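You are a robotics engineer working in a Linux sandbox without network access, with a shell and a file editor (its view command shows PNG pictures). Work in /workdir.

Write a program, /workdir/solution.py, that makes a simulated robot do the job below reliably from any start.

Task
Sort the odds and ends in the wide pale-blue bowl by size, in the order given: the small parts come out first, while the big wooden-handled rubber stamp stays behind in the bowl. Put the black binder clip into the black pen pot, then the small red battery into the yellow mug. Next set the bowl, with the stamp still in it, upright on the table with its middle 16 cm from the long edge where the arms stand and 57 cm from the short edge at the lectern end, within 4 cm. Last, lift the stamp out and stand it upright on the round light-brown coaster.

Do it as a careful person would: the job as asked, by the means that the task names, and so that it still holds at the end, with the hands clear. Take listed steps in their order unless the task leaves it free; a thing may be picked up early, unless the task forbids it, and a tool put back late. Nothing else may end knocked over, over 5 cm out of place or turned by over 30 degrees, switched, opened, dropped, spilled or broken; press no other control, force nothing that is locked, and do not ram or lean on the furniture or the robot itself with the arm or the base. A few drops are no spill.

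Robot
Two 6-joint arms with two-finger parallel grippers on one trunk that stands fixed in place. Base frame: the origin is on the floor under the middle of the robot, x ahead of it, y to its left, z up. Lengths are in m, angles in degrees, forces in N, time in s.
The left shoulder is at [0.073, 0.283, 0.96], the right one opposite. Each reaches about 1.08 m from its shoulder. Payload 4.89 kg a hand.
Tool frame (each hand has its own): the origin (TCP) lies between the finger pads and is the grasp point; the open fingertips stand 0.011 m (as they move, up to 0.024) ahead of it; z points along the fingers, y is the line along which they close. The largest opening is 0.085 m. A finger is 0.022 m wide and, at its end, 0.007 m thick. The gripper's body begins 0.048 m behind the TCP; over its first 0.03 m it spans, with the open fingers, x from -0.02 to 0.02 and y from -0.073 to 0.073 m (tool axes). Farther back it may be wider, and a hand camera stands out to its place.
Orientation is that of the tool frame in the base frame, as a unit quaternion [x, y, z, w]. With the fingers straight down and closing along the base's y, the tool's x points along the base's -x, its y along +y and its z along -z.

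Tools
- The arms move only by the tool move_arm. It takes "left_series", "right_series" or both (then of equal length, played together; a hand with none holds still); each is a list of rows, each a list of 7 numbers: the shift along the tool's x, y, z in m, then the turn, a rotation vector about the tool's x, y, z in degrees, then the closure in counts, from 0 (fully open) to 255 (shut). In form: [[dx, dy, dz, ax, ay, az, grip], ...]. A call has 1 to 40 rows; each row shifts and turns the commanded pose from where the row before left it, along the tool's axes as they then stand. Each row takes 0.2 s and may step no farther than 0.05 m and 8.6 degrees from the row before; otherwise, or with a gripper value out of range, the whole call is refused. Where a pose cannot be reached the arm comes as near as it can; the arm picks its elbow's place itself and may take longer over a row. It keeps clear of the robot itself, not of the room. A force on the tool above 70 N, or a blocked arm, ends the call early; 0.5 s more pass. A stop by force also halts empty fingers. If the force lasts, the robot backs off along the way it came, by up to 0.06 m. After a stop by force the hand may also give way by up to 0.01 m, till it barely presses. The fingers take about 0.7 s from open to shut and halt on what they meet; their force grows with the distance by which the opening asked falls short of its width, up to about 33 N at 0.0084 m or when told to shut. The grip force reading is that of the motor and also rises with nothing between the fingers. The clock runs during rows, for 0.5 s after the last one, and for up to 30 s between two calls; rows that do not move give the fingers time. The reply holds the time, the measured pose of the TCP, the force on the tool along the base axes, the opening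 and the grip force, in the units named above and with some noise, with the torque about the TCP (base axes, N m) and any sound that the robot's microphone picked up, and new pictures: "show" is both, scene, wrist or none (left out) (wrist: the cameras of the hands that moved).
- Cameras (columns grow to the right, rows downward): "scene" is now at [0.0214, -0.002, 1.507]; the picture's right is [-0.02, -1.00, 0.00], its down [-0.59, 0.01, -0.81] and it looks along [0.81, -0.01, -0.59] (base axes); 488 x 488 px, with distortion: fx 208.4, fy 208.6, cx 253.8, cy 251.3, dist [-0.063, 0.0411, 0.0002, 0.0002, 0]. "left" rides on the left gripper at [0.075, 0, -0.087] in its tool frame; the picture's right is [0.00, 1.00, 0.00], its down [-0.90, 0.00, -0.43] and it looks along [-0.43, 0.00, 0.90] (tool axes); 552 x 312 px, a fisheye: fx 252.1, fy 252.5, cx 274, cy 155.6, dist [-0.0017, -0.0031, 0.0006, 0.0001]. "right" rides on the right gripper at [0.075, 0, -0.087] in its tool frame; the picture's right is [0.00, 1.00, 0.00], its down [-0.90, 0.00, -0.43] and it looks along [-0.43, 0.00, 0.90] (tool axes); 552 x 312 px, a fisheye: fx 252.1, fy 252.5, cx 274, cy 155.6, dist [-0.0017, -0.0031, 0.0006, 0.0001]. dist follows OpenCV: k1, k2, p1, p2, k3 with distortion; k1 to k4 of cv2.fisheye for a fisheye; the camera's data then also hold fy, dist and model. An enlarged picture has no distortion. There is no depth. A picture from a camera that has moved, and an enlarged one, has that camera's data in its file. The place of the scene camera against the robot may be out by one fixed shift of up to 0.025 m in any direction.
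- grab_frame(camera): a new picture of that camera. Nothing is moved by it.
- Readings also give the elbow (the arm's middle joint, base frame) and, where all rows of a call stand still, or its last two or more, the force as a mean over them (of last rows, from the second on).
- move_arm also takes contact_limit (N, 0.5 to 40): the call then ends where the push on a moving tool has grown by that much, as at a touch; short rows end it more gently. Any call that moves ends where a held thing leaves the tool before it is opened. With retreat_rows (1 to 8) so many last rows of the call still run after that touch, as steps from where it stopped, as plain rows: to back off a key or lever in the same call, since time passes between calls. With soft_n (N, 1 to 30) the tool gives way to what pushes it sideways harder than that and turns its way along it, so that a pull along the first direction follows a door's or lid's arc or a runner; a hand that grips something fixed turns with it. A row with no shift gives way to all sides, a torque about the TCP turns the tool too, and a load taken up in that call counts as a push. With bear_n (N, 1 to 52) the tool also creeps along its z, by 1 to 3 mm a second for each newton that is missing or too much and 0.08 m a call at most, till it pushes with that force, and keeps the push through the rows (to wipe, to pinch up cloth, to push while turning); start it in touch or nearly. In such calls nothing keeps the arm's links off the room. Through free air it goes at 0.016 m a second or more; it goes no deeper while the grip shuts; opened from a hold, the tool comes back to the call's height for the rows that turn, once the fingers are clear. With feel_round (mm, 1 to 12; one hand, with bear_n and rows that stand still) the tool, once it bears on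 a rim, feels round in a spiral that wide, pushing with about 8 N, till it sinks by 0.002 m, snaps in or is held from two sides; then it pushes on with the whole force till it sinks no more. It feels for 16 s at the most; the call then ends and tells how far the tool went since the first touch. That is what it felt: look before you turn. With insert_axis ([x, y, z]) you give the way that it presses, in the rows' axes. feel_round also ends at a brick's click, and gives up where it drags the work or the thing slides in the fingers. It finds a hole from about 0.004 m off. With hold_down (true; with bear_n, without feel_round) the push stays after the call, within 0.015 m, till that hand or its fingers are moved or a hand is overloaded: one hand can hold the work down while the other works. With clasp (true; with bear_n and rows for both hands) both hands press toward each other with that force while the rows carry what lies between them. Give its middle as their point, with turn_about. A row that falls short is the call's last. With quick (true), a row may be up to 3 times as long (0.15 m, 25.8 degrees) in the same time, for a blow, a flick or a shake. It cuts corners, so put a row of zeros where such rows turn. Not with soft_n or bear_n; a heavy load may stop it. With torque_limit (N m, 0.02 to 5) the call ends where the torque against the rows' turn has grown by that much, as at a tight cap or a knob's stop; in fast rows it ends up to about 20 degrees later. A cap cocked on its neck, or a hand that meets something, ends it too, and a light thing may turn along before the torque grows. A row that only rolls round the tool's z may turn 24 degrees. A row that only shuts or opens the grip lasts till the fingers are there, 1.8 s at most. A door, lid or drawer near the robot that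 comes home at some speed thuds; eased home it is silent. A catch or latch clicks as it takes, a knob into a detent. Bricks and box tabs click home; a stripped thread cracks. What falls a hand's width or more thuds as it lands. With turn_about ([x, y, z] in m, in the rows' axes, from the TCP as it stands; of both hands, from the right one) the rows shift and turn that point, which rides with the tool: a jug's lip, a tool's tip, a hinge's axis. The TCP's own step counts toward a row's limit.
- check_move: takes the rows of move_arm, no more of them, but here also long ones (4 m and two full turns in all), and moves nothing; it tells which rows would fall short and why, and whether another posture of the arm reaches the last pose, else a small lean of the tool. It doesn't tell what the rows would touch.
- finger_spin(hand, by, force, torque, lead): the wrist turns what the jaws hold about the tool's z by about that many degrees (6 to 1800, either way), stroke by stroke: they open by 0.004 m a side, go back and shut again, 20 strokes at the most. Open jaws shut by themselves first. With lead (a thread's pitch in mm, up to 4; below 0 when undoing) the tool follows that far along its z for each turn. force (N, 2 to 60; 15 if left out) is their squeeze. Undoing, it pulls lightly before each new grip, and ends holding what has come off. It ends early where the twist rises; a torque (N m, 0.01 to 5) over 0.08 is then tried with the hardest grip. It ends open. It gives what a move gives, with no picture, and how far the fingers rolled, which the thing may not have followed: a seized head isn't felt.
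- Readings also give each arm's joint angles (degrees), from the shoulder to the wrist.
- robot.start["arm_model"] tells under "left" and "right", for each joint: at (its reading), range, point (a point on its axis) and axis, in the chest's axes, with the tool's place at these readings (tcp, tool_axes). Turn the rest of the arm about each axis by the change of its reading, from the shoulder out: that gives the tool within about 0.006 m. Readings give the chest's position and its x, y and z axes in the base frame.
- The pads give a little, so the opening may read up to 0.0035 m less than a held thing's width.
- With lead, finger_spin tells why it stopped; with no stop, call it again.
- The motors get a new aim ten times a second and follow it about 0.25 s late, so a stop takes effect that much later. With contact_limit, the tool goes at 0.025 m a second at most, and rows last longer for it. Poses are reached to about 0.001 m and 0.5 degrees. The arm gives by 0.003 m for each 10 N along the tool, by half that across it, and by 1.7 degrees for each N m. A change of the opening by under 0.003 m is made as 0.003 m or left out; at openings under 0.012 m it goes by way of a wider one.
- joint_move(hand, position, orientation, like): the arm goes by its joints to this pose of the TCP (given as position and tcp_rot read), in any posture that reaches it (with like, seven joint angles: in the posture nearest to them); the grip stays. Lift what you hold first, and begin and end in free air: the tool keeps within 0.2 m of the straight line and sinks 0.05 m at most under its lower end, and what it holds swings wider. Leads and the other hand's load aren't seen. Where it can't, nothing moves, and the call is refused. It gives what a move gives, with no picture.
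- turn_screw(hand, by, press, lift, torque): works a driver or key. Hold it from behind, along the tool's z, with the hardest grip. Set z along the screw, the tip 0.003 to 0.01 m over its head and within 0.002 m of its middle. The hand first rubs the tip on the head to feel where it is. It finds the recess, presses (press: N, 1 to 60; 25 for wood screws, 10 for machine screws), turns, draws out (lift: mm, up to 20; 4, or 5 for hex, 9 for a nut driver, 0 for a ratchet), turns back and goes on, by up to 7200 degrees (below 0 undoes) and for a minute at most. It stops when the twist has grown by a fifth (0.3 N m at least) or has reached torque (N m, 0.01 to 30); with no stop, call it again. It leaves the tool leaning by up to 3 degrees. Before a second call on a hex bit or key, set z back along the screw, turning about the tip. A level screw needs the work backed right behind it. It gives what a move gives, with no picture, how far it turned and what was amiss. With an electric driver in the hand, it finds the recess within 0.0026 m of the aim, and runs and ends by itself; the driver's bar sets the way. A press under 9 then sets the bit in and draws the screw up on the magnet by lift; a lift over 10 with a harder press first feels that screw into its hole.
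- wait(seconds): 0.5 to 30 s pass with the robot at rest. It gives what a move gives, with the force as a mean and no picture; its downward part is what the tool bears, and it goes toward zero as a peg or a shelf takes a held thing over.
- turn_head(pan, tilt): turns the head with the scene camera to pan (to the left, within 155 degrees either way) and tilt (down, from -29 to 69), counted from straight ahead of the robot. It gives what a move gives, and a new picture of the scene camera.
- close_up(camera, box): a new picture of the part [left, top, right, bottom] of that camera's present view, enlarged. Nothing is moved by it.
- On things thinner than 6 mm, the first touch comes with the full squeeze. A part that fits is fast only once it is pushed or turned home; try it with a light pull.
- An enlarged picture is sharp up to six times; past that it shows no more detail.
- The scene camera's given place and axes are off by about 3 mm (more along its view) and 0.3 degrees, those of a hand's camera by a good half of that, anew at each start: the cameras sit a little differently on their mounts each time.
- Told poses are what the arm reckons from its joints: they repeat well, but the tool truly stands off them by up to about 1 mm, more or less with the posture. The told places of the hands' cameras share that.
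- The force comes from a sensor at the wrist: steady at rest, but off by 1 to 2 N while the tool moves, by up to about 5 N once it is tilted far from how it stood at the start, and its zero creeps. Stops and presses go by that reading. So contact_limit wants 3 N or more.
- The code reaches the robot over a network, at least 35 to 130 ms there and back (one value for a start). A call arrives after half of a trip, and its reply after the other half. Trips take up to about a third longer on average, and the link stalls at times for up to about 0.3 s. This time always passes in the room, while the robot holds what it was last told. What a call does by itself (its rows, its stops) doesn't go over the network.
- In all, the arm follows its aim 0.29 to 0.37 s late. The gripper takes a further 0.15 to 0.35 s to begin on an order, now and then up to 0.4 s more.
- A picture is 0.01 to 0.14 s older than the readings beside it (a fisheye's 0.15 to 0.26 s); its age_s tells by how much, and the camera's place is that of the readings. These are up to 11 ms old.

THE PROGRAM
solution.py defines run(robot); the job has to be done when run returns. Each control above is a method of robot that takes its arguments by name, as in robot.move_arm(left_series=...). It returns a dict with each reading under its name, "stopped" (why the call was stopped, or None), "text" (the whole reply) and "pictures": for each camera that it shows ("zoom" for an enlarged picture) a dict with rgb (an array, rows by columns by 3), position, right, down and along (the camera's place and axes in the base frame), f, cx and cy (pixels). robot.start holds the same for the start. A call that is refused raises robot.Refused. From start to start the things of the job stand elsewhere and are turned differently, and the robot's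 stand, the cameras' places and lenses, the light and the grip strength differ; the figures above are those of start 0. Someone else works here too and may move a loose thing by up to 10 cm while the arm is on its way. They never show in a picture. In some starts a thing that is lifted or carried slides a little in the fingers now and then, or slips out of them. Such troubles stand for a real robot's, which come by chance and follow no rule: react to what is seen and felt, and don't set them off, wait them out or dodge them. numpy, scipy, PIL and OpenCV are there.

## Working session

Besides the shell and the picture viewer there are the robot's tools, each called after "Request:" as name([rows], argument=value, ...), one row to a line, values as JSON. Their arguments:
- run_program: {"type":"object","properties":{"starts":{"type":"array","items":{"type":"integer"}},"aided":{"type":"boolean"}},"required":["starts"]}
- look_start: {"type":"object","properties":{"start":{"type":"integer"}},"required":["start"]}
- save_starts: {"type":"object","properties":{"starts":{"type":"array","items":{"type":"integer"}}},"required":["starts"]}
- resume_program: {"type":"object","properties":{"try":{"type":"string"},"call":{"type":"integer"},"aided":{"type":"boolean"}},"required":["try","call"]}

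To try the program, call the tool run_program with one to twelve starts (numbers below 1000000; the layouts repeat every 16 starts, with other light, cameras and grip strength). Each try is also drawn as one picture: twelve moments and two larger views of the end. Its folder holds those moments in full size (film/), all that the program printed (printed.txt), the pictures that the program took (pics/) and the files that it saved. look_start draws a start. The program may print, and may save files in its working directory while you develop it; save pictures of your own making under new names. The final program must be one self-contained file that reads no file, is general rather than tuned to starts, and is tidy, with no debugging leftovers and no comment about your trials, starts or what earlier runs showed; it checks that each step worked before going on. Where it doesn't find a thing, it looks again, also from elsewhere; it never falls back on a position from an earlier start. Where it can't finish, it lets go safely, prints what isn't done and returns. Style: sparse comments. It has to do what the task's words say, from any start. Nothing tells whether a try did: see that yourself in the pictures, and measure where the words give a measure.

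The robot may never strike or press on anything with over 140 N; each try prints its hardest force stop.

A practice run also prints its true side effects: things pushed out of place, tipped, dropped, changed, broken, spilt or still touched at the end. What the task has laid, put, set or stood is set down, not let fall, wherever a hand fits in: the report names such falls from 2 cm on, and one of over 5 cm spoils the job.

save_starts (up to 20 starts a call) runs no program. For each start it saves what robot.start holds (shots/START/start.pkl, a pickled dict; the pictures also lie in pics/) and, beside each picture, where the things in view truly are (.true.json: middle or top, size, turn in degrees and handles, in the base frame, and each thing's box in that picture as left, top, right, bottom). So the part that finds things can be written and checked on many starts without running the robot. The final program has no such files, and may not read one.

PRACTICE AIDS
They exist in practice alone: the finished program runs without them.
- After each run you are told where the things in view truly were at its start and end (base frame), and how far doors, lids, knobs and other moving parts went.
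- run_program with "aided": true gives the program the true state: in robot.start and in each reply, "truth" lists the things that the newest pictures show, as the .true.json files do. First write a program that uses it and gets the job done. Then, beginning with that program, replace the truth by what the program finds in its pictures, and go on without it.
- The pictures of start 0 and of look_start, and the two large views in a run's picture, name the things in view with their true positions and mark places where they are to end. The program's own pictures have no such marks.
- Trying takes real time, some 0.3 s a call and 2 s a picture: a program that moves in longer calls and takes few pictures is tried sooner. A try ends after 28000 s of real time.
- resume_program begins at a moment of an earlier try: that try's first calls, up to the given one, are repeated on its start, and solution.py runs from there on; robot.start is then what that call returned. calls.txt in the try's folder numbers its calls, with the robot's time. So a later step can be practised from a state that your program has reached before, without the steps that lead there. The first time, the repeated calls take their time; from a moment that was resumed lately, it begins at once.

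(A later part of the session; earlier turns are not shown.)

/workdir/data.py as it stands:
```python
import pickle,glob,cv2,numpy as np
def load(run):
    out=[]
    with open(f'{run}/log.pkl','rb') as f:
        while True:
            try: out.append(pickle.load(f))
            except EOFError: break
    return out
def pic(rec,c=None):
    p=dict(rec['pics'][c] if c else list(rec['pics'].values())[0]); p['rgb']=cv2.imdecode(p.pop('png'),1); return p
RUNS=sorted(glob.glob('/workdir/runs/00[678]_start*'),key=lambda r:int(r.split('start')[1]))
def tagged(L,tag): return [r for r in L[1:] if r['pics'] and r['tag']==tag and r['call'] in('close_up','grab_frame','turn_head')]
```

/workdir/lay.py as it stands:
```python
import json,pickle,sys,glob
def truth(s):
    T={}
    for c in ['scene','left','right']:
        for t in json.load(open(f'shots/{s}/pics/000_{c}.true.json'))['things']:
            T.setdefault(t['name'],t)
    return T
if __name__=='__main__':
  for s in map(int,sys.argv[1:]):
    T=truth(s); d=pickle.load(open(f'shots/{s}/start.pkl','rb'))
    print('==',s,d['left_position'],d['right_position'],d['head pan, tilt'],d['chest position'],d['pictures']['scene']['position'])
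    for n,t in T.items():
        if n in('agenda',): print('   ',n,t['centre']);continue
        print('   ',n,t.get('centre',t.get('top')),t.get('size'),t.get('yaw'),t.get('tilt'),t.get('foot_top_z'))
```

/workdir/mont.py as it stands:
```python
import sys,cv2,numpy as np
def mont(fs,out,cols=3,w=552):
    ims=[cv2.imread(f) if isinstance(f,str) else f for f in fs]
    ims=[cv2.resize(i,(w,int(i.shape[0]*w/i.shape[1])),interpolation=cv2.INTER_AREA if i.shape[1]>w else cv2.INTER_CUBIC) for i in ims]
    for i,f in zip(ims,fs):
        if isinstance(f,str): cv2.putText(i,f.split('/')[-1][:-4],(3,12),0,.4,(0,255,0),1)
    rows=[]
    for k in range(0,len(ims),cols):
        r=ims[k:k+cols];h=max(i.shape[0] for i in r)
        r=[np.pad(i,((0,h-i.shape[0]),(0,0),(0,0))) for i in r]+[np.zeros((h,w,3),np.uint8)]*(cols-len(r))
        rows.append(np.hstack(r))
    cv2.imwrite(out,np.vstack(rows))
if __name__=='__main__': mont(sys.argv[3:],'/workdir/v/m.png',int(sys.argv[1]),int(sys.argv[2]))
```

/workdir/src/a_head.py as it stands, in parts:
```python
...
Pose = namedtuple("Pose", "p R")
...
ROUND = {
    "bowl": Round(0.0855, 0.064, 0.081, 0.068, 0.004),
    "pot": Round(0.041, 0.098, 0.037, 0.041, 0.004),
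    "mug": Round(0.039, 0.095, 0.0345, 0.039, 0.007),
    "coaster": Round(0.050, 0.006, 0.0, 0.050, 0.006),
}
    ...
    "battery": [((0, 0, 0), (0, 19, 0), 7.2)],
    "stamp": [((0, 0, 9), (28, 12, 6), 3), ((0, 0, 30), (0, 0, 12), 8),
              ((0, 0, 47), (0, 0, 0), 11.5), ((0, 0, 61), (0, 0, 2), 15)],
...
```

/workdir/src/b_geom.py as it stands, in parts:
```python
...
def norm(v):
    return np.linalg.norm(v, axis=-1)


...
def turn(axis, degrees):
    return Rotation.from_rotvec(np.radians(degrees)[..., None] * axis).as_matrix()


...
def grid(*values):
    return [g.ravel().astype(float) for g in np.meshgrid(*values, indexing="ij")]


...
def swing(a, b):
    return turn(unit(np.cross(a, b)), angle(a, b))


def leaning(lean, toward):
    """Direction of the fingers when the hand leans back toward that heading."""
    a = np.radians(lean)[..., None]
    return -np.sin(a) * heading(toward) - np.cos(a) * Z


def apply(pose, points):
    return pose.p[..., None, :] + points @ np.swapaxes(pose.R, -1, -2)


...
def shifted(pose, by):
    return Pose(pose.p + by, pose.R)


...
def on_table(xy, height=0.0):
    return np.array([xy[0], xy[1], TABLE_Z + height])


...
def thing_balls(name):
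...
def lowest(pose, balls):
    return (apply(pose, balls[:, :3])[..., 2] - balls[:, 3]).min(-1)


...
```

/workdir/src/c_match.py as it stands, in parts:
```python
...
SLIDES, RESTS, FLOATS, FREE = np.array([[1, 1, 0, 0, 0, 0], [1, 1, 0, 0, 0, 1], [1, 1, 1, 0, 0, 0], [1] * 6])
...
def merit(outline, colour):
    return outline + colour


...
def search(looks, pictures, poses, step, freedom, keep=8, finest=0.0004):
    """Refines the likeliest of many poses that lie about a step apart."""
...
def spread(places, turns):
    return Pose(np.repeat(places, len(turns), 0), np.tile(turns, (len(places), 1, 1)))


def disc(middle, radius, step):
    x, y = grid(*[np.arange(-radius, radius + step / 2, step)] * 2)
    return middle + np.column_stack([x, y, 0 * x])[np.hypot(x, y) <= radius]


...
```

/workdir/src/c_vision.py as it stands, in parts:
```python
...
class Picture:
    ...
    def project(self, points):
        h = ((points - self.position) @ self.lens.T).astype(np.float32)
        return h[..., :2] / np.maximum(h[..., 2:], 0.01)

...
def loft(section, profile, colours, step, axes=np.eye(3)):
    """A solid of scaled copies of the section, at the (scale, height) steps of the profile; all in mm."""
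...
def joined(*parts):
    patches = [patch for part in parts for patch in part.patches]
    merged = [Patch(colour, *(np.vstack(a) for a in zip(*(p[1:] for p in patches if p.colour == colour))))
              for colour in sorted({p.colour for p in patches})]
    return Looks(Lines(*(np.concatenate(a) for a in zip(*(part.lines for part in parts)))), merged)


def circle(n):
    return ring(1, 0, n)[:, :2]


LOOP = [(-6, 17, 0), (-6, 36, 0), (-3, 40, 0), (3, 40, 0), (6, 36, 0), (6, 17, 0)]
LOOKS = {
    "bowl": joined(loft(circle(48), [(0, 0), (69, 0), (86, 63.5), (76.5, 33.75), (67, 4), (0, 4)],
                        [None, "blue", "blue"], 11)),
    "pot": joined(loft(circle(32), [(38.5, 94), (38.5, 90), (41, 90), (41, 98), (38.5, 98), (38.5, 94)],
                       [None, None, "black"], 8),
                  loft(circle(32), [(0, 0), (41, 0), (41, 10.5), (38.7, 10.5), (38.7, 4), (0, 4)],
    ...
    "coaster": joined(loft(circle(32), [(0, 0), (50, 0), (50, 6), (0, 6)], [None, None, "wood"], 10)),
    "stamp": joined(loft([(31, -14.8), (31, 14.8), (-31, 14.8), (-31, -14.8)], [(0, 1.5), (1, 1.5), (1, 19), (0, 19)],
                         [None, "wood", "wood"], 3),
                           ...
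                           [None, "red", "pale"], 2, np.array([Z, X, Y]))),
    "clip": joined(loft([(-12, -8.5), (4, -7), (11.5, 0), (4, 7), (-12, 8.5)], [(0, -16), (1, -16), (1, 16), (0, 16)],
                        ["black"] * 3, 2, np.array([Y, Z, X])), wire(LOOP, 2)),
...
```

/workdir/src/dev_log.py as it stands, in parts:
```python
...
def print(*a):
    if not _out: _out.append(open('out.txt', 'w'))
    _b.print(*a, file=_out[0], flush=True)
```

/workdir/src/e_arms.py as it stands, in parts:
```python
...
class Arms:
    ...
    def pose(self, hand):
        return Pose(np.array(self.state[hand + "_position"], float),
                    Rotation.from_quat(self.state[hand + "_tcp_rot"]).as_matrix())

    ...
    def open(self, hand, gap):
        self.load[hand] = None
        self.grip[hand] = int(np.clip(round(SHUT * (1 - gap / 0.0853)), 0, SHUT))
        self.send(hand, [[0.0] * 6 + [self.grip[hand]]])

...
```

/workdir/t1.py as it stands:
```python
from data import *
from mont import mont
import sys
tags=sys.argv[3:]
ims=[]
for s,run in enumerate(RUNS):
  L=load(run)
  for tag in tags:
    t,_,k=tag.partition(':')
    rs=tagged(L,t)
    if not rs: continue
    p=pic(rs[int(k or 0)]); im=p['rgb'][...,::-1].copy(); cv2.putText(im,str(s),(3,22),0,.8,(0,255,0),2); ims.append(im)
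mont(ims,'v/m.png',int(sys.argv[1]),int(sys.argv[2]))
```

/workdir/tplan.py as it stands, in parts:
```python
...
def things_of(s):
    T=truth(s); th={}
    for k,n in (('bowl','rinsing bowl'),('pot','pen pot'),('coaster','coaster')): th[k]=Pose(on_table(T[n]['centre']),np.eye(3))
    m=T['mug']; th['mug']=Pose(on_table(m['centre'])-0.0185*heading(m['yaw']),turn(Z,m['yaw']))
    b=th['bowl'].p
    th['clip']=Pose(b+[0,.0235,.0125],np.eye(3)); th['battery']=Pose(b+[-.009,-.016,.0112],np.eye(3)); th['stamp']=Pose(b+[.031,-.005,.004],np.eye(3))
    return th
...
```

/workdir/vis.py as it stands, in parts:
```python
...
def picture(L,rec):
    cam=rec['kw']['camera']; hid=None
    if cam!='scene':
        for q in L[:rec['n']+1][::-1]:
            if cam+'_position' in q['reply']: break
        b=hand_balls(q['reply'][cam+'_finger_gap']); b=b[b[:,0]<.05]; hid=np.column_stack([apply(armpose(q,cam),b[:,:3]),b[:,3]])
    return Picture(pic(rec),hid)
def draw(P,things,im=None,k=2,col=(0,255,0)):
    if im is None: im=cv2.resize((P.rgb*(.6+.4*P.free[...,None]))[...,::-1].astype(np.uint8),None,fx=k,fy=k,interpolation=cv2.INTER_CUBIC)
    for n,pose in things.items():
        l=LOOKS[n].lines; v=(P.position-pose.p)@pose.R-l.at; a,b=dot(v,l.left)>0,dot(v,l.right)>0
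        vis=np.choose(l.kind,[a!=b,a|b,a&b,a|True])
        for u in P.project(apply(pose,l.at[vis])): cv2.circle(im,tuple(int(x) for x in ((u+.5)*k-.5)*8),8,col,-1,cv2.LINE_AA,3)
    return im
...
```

```bash
cd /workdir && python - <<'E'
s=open('src/c_vision.py').read()
s=s.replace("LOOP = [(-6, 17, 0), (-6, 36, 0), (-3, 40, 0), (3, 40, 0), (6, 36, 0), (6, 17, 0)]","LOOP = [(-6, 16, -4), (-6, 36, -3), (-3, 40.6, -3), (3, 40.6, -3), (6, 36, -3), (6, 16, -4)]")
s=s.replace("[(-12, -8.5), (4, -7), (11.5, 0), (4, 7), (-12, 8.5)], [(0, -16), (1, -16), (1, 16), (0, 16)]","[(-12.2, -8.3), (3.8, -8.3), (9.6, -3.5), (5.3, 4.5), (-9, 8.3)],\n                        [(0, -15.8), (1, -15.8), (1, 15.8), (0, 15.8)]")
open('src/c_vision.py','w').write(s)
E
python lay.py 0; python - <<'E'
from data import *
L=load(RUNS[0]); print({k:(v.get('centre',v.get('top')),v.get('size')) for k,v in L[-1]['truth'].items()})
E
grep -h -A3 -E "^stamp|^lean" runs/00[78]_start*/out.txt | grep held | awk '{print $2,$3,$4,$5,$6,$7,$8}' | head -50 | paste - - - ; python t1.py 4 480 'scene0:2'
```

```text
== 0 [0.6476, 0.3391, 1.0893] [0.5254, -0.1955, 1.1121] [-1.1, 36.3] [-0.0, 0.0001, 0.96] [ 0.0214 -0.002   1.507 ]
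    binder clip [0.85, 0.038, 0.762] [0.032, 0.053, 0.017] -1.0 0 [0.754, 0.771]
    pen pot [0.936, 0.173, 0.799] [0.08, 0.08, 0.098] -68.0 0 [0.75, 0.848]
    rechargeable cell [0.841, -0.016, 0.761] [0.014, 0.014, 0.05] 0.0 90 [0.753, 0.769]
    mug [0.743, -0.335, 0.797] [0.116, 0.078, 0.095] -32.0 0 [0.75, 0.845]
    rinsing bowl [0.85, 0.0, 0.783] [0.17, 0.166, 0.066] 0.0 0 [0.75, 0.816]
    meeting table [0.94, -0.243, 0.75] [0.7, 2.035] 0.0 None None
    rubber stamp [0.881, -0.005, 0.792] [0.062, 0.03, 0.077] 0.0 0 [0.754, 0.831]
    coaster [1.028, 0.041, 0.753] [0.1, 0.1, 0.006] -114.0 0 [0.75, 0.756]
    water glass [0.71, 0.43, 0.81] [0.064, 0.062, 0.12] 0.0 0 [0.75, 0.87]
    agenda [0.71, 0.582, 0.75]
    sugar sachet [0.865, 0.525, 0.752] [0.07, 0.035, 0.004] -35.0 0 [0.75, 0.754]
{'clip': ([0.93, 0.177, 0.762], [0.032, 0.053, 0.017]), 'pot': ([0.936, 0.173, 0.799], [0.08, 0.08, 0.098]), 'battery': ([0.729, -0.327, 0.764], [0.014, 0.014, 0.05]), 'mug': ([0.743, -0.335, 0.797], [0.116, 0.078, 0.095]), 'bowl': ([0.74, 0.208, 0.783], [0.17, 0.166, 0.066]), 'meeting table': ([0.94, -0.243, 0.75], [0.7, 2.035]), 'stamp': ([1.028, 0.042, 0.794], [0.062, 0.03, 0.077]), 'coaster': ([1.028, 0.041, 0.753], [0.1, 0.1, 0.006]), 'water glass': ([0.71, 0.43, 0.81], [0.064, 0.062, 0.12]), 'agenda': ([0.71, 0.582, 0.75], None), 'sugar sachet': ([0.865, 0.525, 0.752], [0.07, 0.035, 0.004]), 'tall glass': ([0.93, -0.25, 0.825], [0.064, 0.062, 0.15]), 'speech length dial': ([1.09, -0.102, 0.814], None), 'timer power switch': ([1.041, -0.284, 0.775], None), 'start and stop key': ([1.09, -0.242, 0.808], None), 'speech timer': ([1.12, -0.19, 0.793], [0.26, 0.15, 0.086]), 'reset key': ([1.09, -0.288, 0.808], None), 'evaluation form': ([1.18, 0.11, 0.75], None), 'timing report':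 ([1.12, 0.335, 0.75], None), 'orange-ringed microphone': ([0.9, -0.487, 0.772], [0.05, 0.05, 0.205]), 'water jug': ([1.05, -0.45, 0.855], [0.175, 0.119, 0.21]), "orange microphone's battery cap": ([0.9, -0.598, 0.767], [0.033, 0.033, 0.036]), 'marker cap': ([0.754, 0.683, 0.76], [0.019, 0.017, 0.04]), 'felt marker': ([0.811, 0.693, 0.758], [0.016, 0.016, 0.125]), 'phone stopwatch key': ([0.716, 0.711, 0.761], None), 'wooden gavel': ([0.946, 0.63, 0.786], [0.252, 0.11, 0.056])}
[-9. 1. 20.] -1.0 0 0.0295 165.2	[-10. -0. 21.] -1.0 0 0.0295 167.5	[-9. 0. 21.] 120.0 0 0.0295 172.7
[10. -0. 20.] -10.0 0 0.0297 172.5	[10. 0. 21.] -10.0 0 0.0297 175.1	[ 9. -0. 20.] 0.0 0 0.0297
[-9. 1. 20.] -2.0 0 0.0296 164.7	[-10. 1. 20.] -2.0 0 0.0296 167.1	[-10. 0. 21.] 130.0 0 0.0296 173.8
[-10. -0. 22.] -3.0 0 0.0296 165.6	[-9. -0. 22.] -3.0 0 0.0296 168.0	[-8. 0. 22.] 131.0 1 0.0296 173.5
[-9. 0. 20.] -3.0 0 0.0296 176.4	[-9. -0. 21.] -3.0 0 0.0296 179.0	[-9. 0. 20.] 119.0 0 0.0296 184.4
[-10. 0. 20.] -3.0 0 0.0295 163.7	[-10. 1. 21.] -3.0 0 0.0295 166.1	[-11. -1. 21.] 120.0 0 0.0295 171.3
[-9. 0. 20.] 0.0 0 0.0296 170.6	[-9. 0. 20.] 0.0 0 0.0296 173.1	[-9. -0. 21.] 120.0 0 0.0296 178.1
[13. 1. 18.] 11.0 0 0.0297 167.2	[13. 0. 18.] 11.0 0 0.0297 169.6	[13. 0. 19.] 40.0 0 0.0297 174.0
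[-9. -1. 20.] -4.0 0 0.0295 168.5	[-9. -1. 21.] -4.0 0 0.0295 170.9	[-10. 1. 21.] 120.0 0 0.0295 176.2
```

View /workdir/v/m.png

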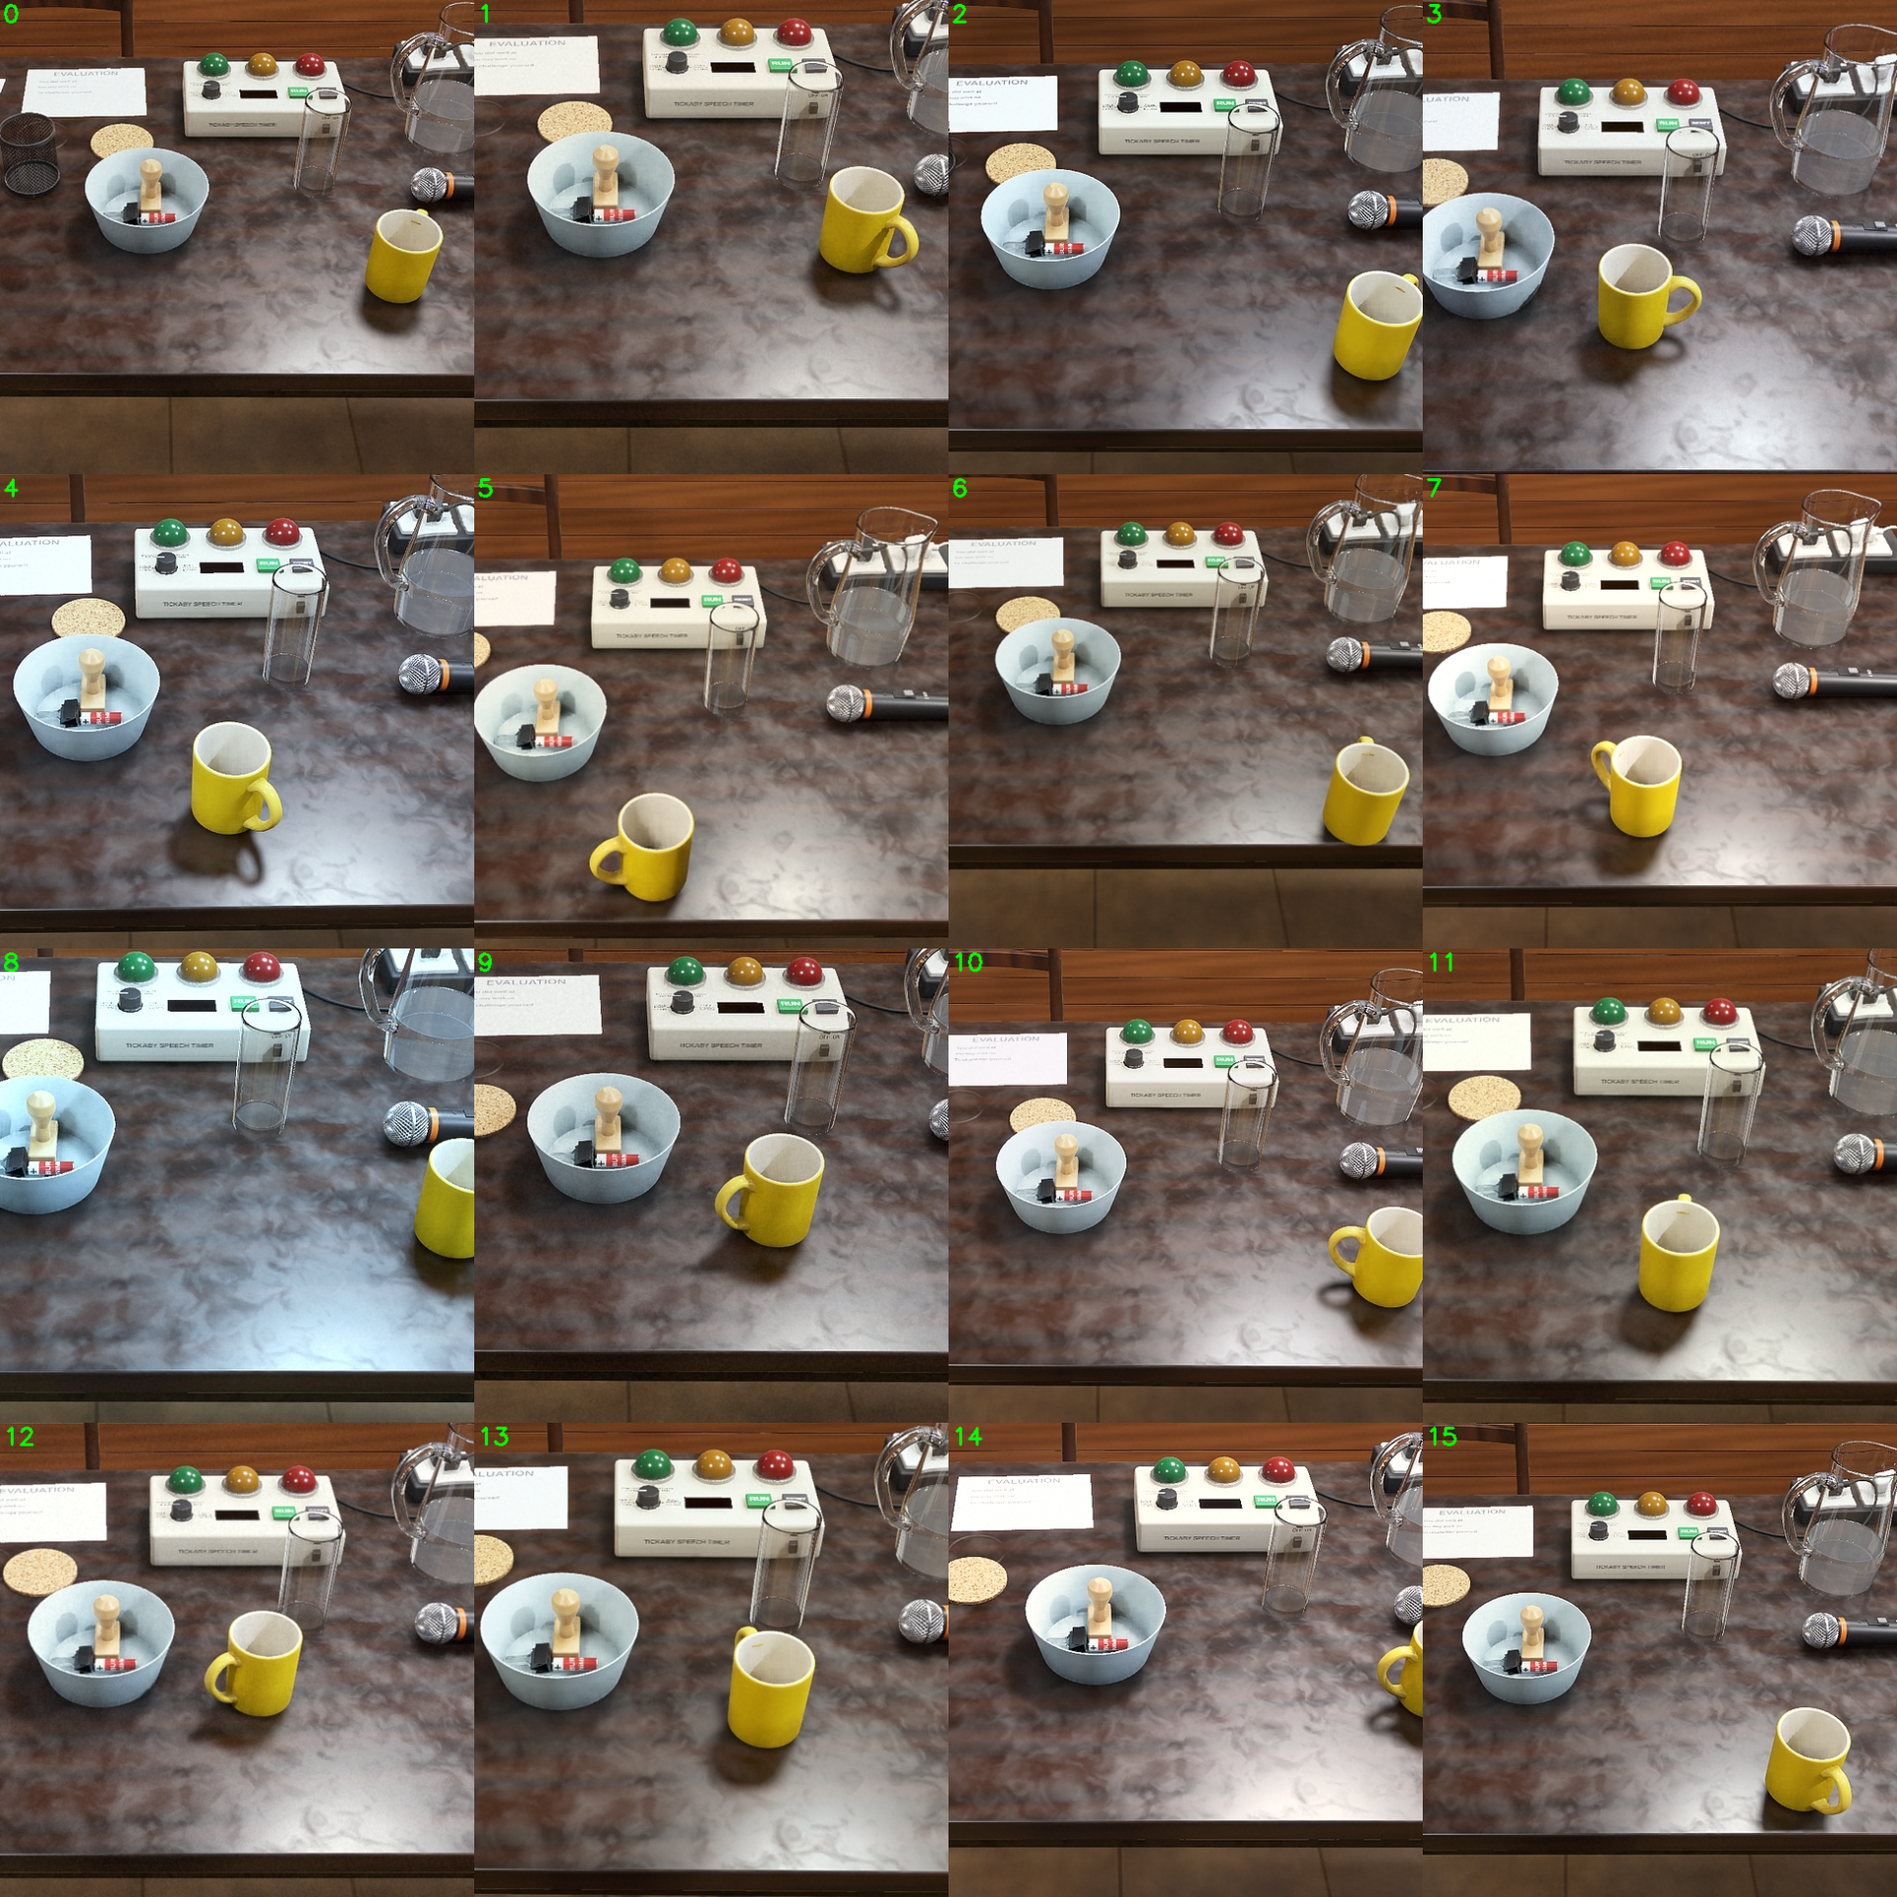

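```bash
cd /workdir && python - <<'E'
s=open('src/c_vision.py').read()
s=s.replace('''    "stamp": joined(''','''    "glass": joined(loft(circle(32), [(0, 0), (29, 0), (31.5, 120), (0, 120)], [], 6)),
    "tall glass": joined(loft(circle(32), [(0, 0), (29, 0), (31.5, 150), (0, 150)], [], 6)),
    "stamp": joined(''')
open('src/c_vision.py','w').write(s)
E
cat > t4.py <<'E'
from vis import *
import sys
def inview(P,pts,m=10):
    uv=P.project(pts); h,w=P.free.shape; return (uv>m).all(-1)&(uv<[w-m,h-m]).all(-1)
for s in range(int(sys.argv[1]),16,2):
    L=load(RUNS[s]); th=things_of(s); Ps=[picture(L,r) for r in tagged(L,'scene0')[1:]]
    th['glass']=Pose(th['bowl'].p+[-.14,.43,0],np.eye(3)); th['tall glass']=Pose(th['bowl'].p+[.08,-.25,0],np.eye(3))
    out=f'{s:2d}'; t=time.time()
    for n in ('bowl','pot','mug','coaster','glass','tall glass'):
        fs=[];ws=[]
        for P in Ps:
            pl=disc(on_table((.85,0)),.8,.008); pl=pl[inview(P,pl)&(pl[:,0]>.45)&(pl[:,0]<1.2)]
            fs.append(search(LOOKS[n],[P],spread(pl,np.eye(3)[None]),.008,SLIDES,keep=16,finest=.001))
            far=pl[norm(pl-th[n].p)>.06]; ws.append(search(LOOKS[n],[P],spread(far,np.eye(3)[None]),.008,SLIDES,keep=16,finest=.001))
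        f=max(fs,key=lambda f:merit(*f[1:])); w=max(ws,key=lambda f:merit(*f[1:]))
        out+=f" |{n[:4]} {np.round((f.pose.p-th[n].p)[:2]*1e3).astype(int)} {f.outline:.2f} {f.colour:.2f} ({w.outline:.2f} {w.colour:.2f})"
    print(out,'%.1f'%(time.time()-t),flush=True)
E
export OMP_NUM_THREADS=1 OPENBLAS_NUM_THREADS=1; python t4.py 0 > /tmp/a.txt 2>&1 & python t4.py 1 > /tmp/b.txt 2>&1; wait; cat /tmp/a.txt /tmp/b.txt | sort -n
```

```text
 0 |bowl [-13   4] 0.70 0.70 (0.17 0.62) |pot [-15   5] 0.67 0.91 (0.13 0.89) |mug [-15  12] 0.51 0.83 (0.14 0.62) |coas [-15   5] 0.45 0.89 (0.40 0.76) |glas [-10   0] 0.59 0.00 (0.49 0.00) |tall [-18  11] 0.51 0.00 (0.40 0.00) 1.3
 1 |bowl [-13   6] 0.46 0.76 (0.15 0.50) |pot [-19   0] 0.62 0.93 (0.30 0.65) |mug [-17  13] 0.49 0.85 (0.69 0.12) |coas [-20   6] 0.45 0.90 (0.29 0.86) |glas [ 242 -677] 0.63 0.00 (0.63 0.00) |tall [-21  11] 0.56 0.00 (0.44 0.00) 1.2
 2 |bowl [-18  -1] 0.59 0.87 (0.17 0.68) |pot [-24  -3] 0.64 0.96 (0.20 0.76) |mug [-18   7] 0.57 0.92 (0.24 0.80) |coas [-24   0] 0.44 0.85 (0.45 0.50) |glas [-16  -6] 0.65 0.00 (0.60 0.00) |tall [-23   5] 0.59 0.00 (0.45 0.00) 1.3
 3 |bowl [-18   0] 0.56 0.81 (0.11 0.80) |pot [-22  -5] 0.62 0.96 (0.06 0.84) |mug [-19   2] 0.51 0.93 (0.61 0.26) |coas [-24  -1] 0.72 1.00 (0.18 0.89) |glas [ 235 -682] 0.64 0.00 (0.64 0.00) |tall [-26   5] 0.59 0.00 (0.54 0.00) 1.2
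 4 |bowl [-12   5] 0.67 0.87 (0.28 0.75) |pot [-20   2] 0.60 0.99 (0.39 0.75) |mug [-11   7] 0.51 0.95 (0.62 0.00) |coas [-15  10] 0.49 0.93 (0.34 0.55) |glas [ 248 -678] 0.61 0.00 (0.61 0.00) |tall [-15  13] 0.63 0.00 (0.44 0.00) 1.2
 5 |bowl [-8  7] 0.61 0.60 (0.10 0.49) |pot [-12   3] 0.70 0.94 (0.18 0.70) |mug [-8 10] 0.52 0.78 (0.66 0.27) |coas [-13   6] 0.69 1.00 (0.37 0.75) |glas [ 246 -673] 0.64 0.00 (0.64 0.00) |tall [-14  12] 0.61 0.00 (0.52 0.00) 1.3
 6 |bowl [-8  1] 0.59 0.75 (0.15 0.47) |pot [-13  -5] 0.61 0.93 (0.19 0.77) |mug [-5 10] 0.49 0.77 (0.64 0.05) |coas [-11   2] 0.44 0.86 (0.44 0.85) |glas [-6 -7] 0.57 0.00 (0.56 0.00) |tall [-12   8] 0.56 0.00 (0.43 0.00) 1.2
 7 |bowl [-11   1] 0.63 0.71 (0.10 0.51) |pot [-16  -5] 0.58 0.91 (0.23 0.68) |mug [-6  2] 0.48 0.86 (0.66 0.00) |coas [-15   0] 0.71 1.00 (0.29 0.99) |glas [-13  -6] 0.61 0.00 (0.57 0.00) |tall [-14   5] 0.58 0.00 (0.54 0.00) 1.2
 8 |bowl [-20  -5] 0.54 0.94 (0.34 0.85) |pot [-26 -11] 0.62 1.00 (0.33 0.93) |mug [-24   2] 0.42 0.96 (0.23 0.84) |coas [-27  -8] 0.46 0.90 (0.32 0.56) |glas [ 234 -689] 0.71 0.00 (0.71 0.00) |tall [-29  -1] 0.62 0.00 (0.55 0.00) 1.1
 9 |bowl [-7 -2] 0.48 0.83 (0.13 0.51) |pot [-10  -9] 0.58 0.96 (0.11 0.86) |mug [-11   4] 0.50 0.93 (0.70 0.00) |coas [-11  -4] 0.72 1.00 (0.25 0.81) |glas [-4 -9] 0.63 0.00 (0.55 0.00) |tall [-21   6] 0.58 0.00 (0.35 0.00) 1.2
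10 |bowl [-15  -5] 0.64 0.85 (0.14 0.72) |pot [-16  -9] 0.64 0.94 (0.09 0.73) |mug [-14   2] 0.38 0.95 (0.63 0.07) |coas [-17  -5] 0.43 0.78 (0.26 0.94) |glas [-11  -7] 0.58 0.00 (0.53 0.00) |tall [-20   0] 0.55 0.00 (0.47 0.00) 1.3
11 |bowl [-13  -5] 0.62 0.80 (0.14 0.54) |pot [-15  -9] 0.60 0.96 (0.11 0.84) |mug [-14  -4] 0.54 0.86 (0.59 0.05) |coas [-17  -6] 0.56 0.99 (0.40 0.82) |glas [-11  -8] 0.59 0.00 (0.53 0.00) |tall [-21  -5] 0.52 0.00 (0.45 0.00) 1.2
12 |bowl [ -5 -10] 0.66 0.82 (0.14 0.55) |pot [-11 -17] 0.59 0.96 (0.12 0.87) |mug [-6 -4] 0.50 0.93 (0.64 0.00) |coas [-10 -10] 0.70 1.00 (0.22 0.68) |glas [ 248 -694] 0.55 0.00 (0.55 0.00) |tall [-12  -2] 0.48 0.00 (0.39 0.00) 1.2
13 |bowl [-7 -3] 0.65 0.87 (0.10 0.66) |pot [-7 -6] 0.63 0.96 (0.13 0.84) |mug [-11  -1] 0.52 0.87 (0.60 0.14) |coas [-8 -5] 0.64 1.00 (0.42 0.77) |glas [-5 -7] 0.64 0.00 (0.57 0.00) |tall [-12  -1] 0.61 0.00 (0.50 0.00) 1.2
14 |bowl [-21  -9] 0.58 0.74 (0.14 0.60) |pot [-25 -16] 0.56 0.92 (0.48 0.88) |mug [17  9] 0.19 0.64 (0.63 0.01) |coas [-27 -12] 0.73 1.00 (0.28 0.97) |glas [-21 -15] 0.68 0.00 (0.59 0.00) |tall [-25  -4] 0.53 0.00 (0.43 0.00) 1.2
15 |bowl [-14   7] 0.60 0.80 (0.22 0.57) |pot [-18   1] 0.57 0.96 (0.33 0.72) |mug [-13  13] 0.55 0.86 (0.63 0.00) |coas [-19   6] 0.70 1.00 (0.30 0.95) |glas [-13   0] 0.60 0.00 (0.56 0.00) |tall [-18  14] 0.58 0.00 (0.41 0.00) 1.2
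```

```bash
cd /workdir && cat > t2.py <<'E'
from data import *
from mont import mont
ims=[]
for s in (0,3,8,9,10,13):
    p=pic(tagged(load(RUNS[s]),'survey')[1]); ims.append(p['rgb'][...,::-1].copy())
mont(ims,'v/m.png',2,830)
E
python t2.py; python - <<'E'
from data import *
for s in range(16): print(load(RUNS[s])[0]['truth']['meeting table']['top'],end=' ')
E
```

```text
[0.94, -0.243, 0.75] [0.94, -0.243, 0.75] [0.89, -0.192, 0.75] [0.84, -0.143, 0.75] [0.89, -0.192, 0.75] [0.84, -0.143, 0.75] [0.94, -0.192, 0.75] [0.89, -0.143, 0.75] [0.94, -0.143, 0.75] [0.94, -0.243, 0.75] [0.89, -0.192, 0.75] [0.89, -0.192, 0.75] [0.89, -0.192, 0.75] [0.89, -0.192, 0.75] [0.94, -0.243, 0.75] [0.89, -0.192, 0.75] 
```

View /workdir/v/m.png

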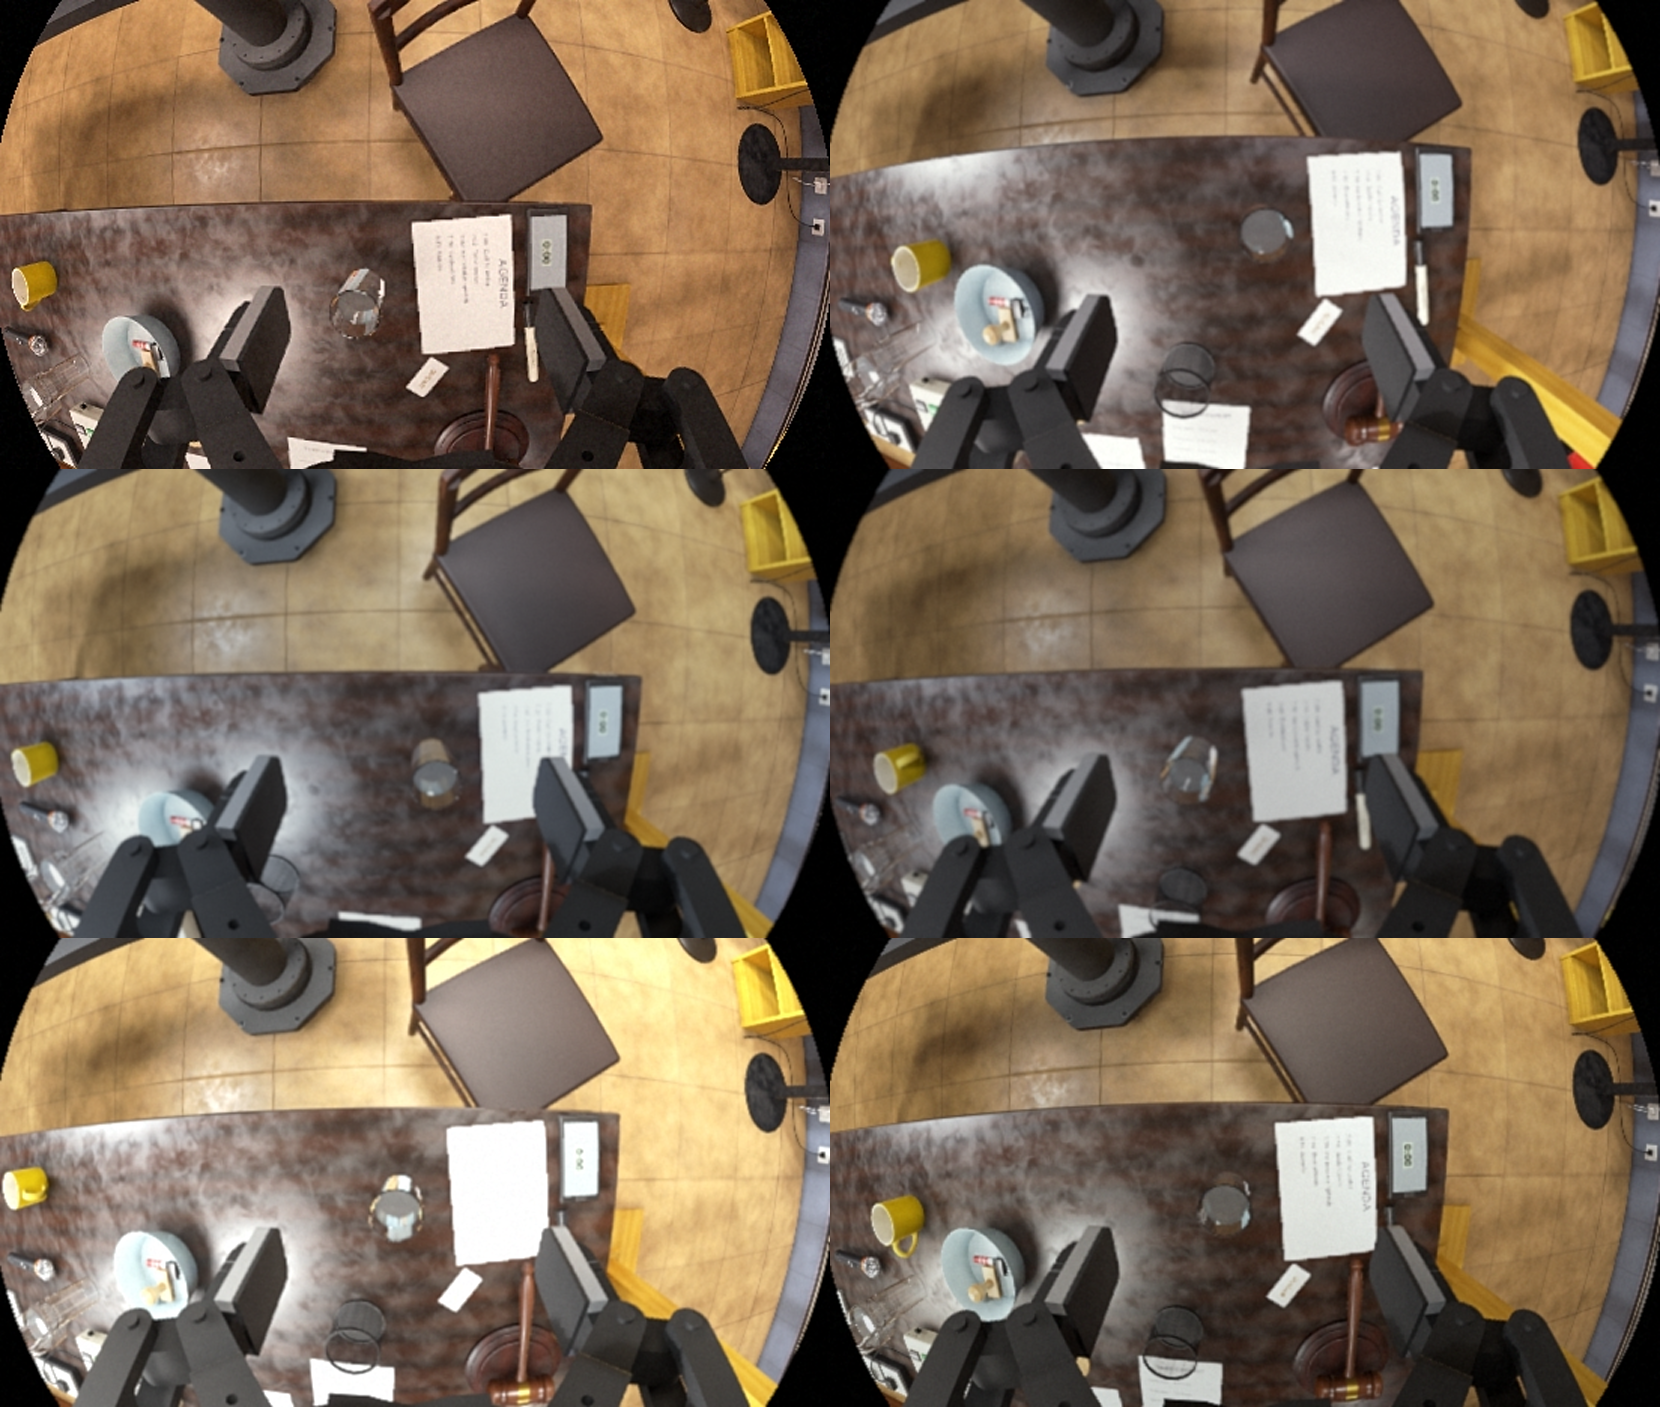

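```bash
cd /workdir && cat >> src/c_match.py <<'E'


def resting(name):
    """The ways in which a small thing lies still on a level floor."""
    tips = {"clip": [np.eye(3)], "battery": [np.eye(3)], "stamp": [np.eye(3), turn(X, 90.0)]}[name]
    return np.array([turn(Z, yaw) @ tip for tip in tips for yaw in np.arange(0, 360, 15.0)])


def any_way(name):
    axis, spins = {"clip": (Y, range(0, 180, 30)), "battery": (Y, [0]), "stamp": (Z, range(0, 180, 30))}[name]
    rise, yaw, spin = grid(range(-20, 81, 20) if name != "battery" else range(-80, 81, 20), range(0, 360, 20), spins)
    return swing(axis + 1e-3, leaning(rise + 90, yaw)) @ turn(axis, spin)


def lying(name, places, turns, lift=0.0):
    """Poses with the thing's middle over the places and its lowest point on them."""
    balls = thing_balls(name)
    middle = turns @ balls[:, :3].mean(0) * [1, 1, 0]
    offsets = (lift - lowest(Pose(0 * middle, turns), balls))[:, None] * Z - middle
    poses = spread(places, turns)
    return shifted(poses, np.tile(offsets, (len(places), 1)))


def middle_of(name, pose):
    return apply(pose, thing_balls(name)[:, :3]).mean(0)
E
sed -i 's/"stamp": \[((0, 0, 9), (28, 12, 6), 3)/"stamp": [((0, 0, 9.5), (28, 12, 6.5), 3)/' src/a_head.py
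cat > t5.py <<'E'
from vis import *
import sys
ims=[]
for s in range(int(sys.argv[1]),16,2):
    L=load(RUNS[s]); th=things_of(s); out=f'{s:2d}'
    for n,v in (('clip','pot'),('battery','mug')):
      for tag in ('check ','A '):
        rs=tagged(L,tag+v)
        if not rs: continue
        P=picture(L,rs[0]); t=time.time()
        g=search(LOOKS[v],[P],spread(disc(th[v].p,.11,.008),np.eye(3)[None]),.008,SLIDES)
        pl=disc(g.pose.p+ROUND[v].floor*Z,.028,.004)
        f=search(LOOKS[n],[P],lying(n,pl,resting(n)),.004,RESTS)
        h=search(LOOKS[n],[P],lying(n,disc(g.pose.p+ROUND[v].floor*Z,.024,.006),any_way(n)),.005,FREE,keep=12)
        out+=f" |{tag}{v} {g.outline:.2f} {g.colour:.2f}: {f.outline:.2f} {f.colour:.2f}, {h.outline:.2f} {h.colour:.2f}"
        if tag=='check ' and n=='clip': cv2.imwrite(f'v/p{s:02d}.png',draw(P,{n:h.pose},draw(P,{n:f.pose}),col=(0,0,255))[200:900,200:900])
    print(out,'%.1f'%(time.time()-t),flush=True)
E
export OMP_NUM_THREADS=1 OPENBLAS_NUM_THREADS=1; rm -f v/p*.png; python t5.py 0 > /tmp/a.txt 2>&1 & python t5.py 1 > /tmp/b.txt 2>&1; wait; cat /tmp/a.txt /tmp/b.txt | sort -n; python mont.py 5 380 v/p??.png
```

```text
 0 |check pot 0.65 0.44: 0.65 0.39, 0.64 0.40 |A pot 0.67 0.48: 0.14 0.60, 0.35 0.60 |check mug 0.53 0.97: 0.66 0.68, 0.67 0.69 |A mug 0.50 0.98: 0.18 0.22, 0.18 0.23 0.3
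 1 |check pot 0.68 0.89: 0.60 0.92, 0.61 0.92 |A pot 0.65 0.96: 0.16 1.00, 0.26 1.00 |check mug 0.47 0.95: 0.70 0.70, 0.67 0.73 |A mug 0.46 0.96: 0.17 0.22, 0.25 0.22 0.3
 2 |check pot 0.53 0.83: 0.43 0.93, 0.60 0.93 |A pot 0.59 0.92: 0.18 0.97, 0.30 0.98 |check mug 0.58 0.97: 0.60 0.59, 0.58 0.60 |A mug 0.71 0.97: 0.15 0.23, 0.31 0.23 0.3
 3 |check pot 0.67 0.97: 0.59 0.99, 0.65 0.99 |A pot 0.61 1.00: 0.16 1.00, 0.33 0.99 |check mug 0.47 0.77: 0.65 0.77, 0.66 0.76 |A mug 0.49 0.82: 0.20 0.21, 0.30 0.14 0.3
 4 |check pot 0.66 0.84: 0.64 1.00, 0.65 1.00 |A pot 0.65 0.90: 0.19 0.98, 0.37 1.00 0.4
 5 |check pot 0.51 1.00: 0.58 1.00, 0.61 1.00 |A pot 0.49 1.00: 0.20 1.00, 0.41 1.00 |check mug 0.50 0.90: 0.54 0.68, 0.50 0.70 |A mug 0.46 0.97: 0.19 0.22, 0.36 0.23 0.3
 6 |check pot 0.56 0.98: 0.59 0.98, 0.63 0.98 |A pot 0.62 0.94: 0.18 0.99, 0.32 0.98 |check mug 0.46 0.71: 0.54 0.64, 0.54 0.64 |A mug 0.52 0.81: 0.15 0.20, 0.28 0.18 0.3
 7 |check pot 0.54 0.96: 0.62 0.94, 0.64 0.94 |A pot 0.49 0.98: 0.20 0.97, 0.35 0.96 |check mug 0.51 0.95: 0.51 0.73, 0.54 0.75 |A mug 0.67 0.98: 0.18 0.23, 0.30 0.23 0.3
 8 |check pot 0.62 0.54: 0.58 0.77, 0.43 0.99 |A pot 0.66 0.51: 0.19 0.81, 0.39 0.93 |check mug 0.44 0.97: 0.66 0.68, 0.67 0.68 |A mug 0.37 0.96: 0.20 0.23, 0.28 0.23 0.3
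 9 |check pot 0.63 1.00: 0.63 1.00, 0.67 1.00 |A pot 0.59 1.00: 0.16 1.00, 0.28 1.00 |check mug 0.49 0.98: 0.64 0.58, 0.71 0.56 |A mug 0.51 0.98: 0.15 0.23, 0.33 0.23 0.3
10 |check pot 0.63 0.82: 0.64 1.00, 0.68 1.00 |A pot 0.63 0.59: 0.17 0.89, 0.30 0.93 |check mug 0.33 0.97: 0.71 0.79, 0.72 0.81 |A mug 0.38 0.97: 0.18 0.21, 0.29 0.23 0.3
11 |check pot 0.69 0.92: 0.55 0.95, 0.59 0.95 |A pot 0.61 1.00: 0.17 1.00, 0.38 1.00 |check mug 0.41 0.95: 0.63 0.88, 0.64 0.87 |A mug 0.47 0.96: 0.16 0.23, 0.29 0.23 0.3
12 |check pot 0.60 0.84: 0.56 0.98, 0.59 0.97 |A pot 0.57 1.00: 0.18 1.00, 0.30 0.98 |check mug 0.40 0.98: 0.66 0.69, 0.70 0.66 |A mug 0.41 0.97: 0.21 0.20, 0.32 0.23 0.3
13 |check pot 0.58 0.96: 0.45 1.00, 0.66 1.00 |A pot 0.53 1.00: 0.16 1.00, 0.37 1.00 |check mug 0.51 0.86: 0.63 0.61, 0.61 0.65 |A mug 0.38 0.88: 0.20 0.18, 0.29 0.23 0.3
14 |check pot 0.53 0.83: 0.68 1.00, 0.69 0.99 |A pot 0.59 0.62: 0.15 0.87, 0.33 0.89 |check mug 0.52 0.97: 0.77 0.56, 0.77 0.58 |A mug 0.63 0.98: 0.21 0.22, 0.25 0.23 0.3
15 |check pot 0.61 1.00: 0.28 1.00, 0.48 0.94 |A pot 0.55 1.00: 0.20 1.00, 0.32 1.00 |check mug 0.48 0.95: 0.64 0.70, 0.63 0.71 |A mug 0.49 0.95: 0.16 0.23, 0.35 0.23 0.3
```

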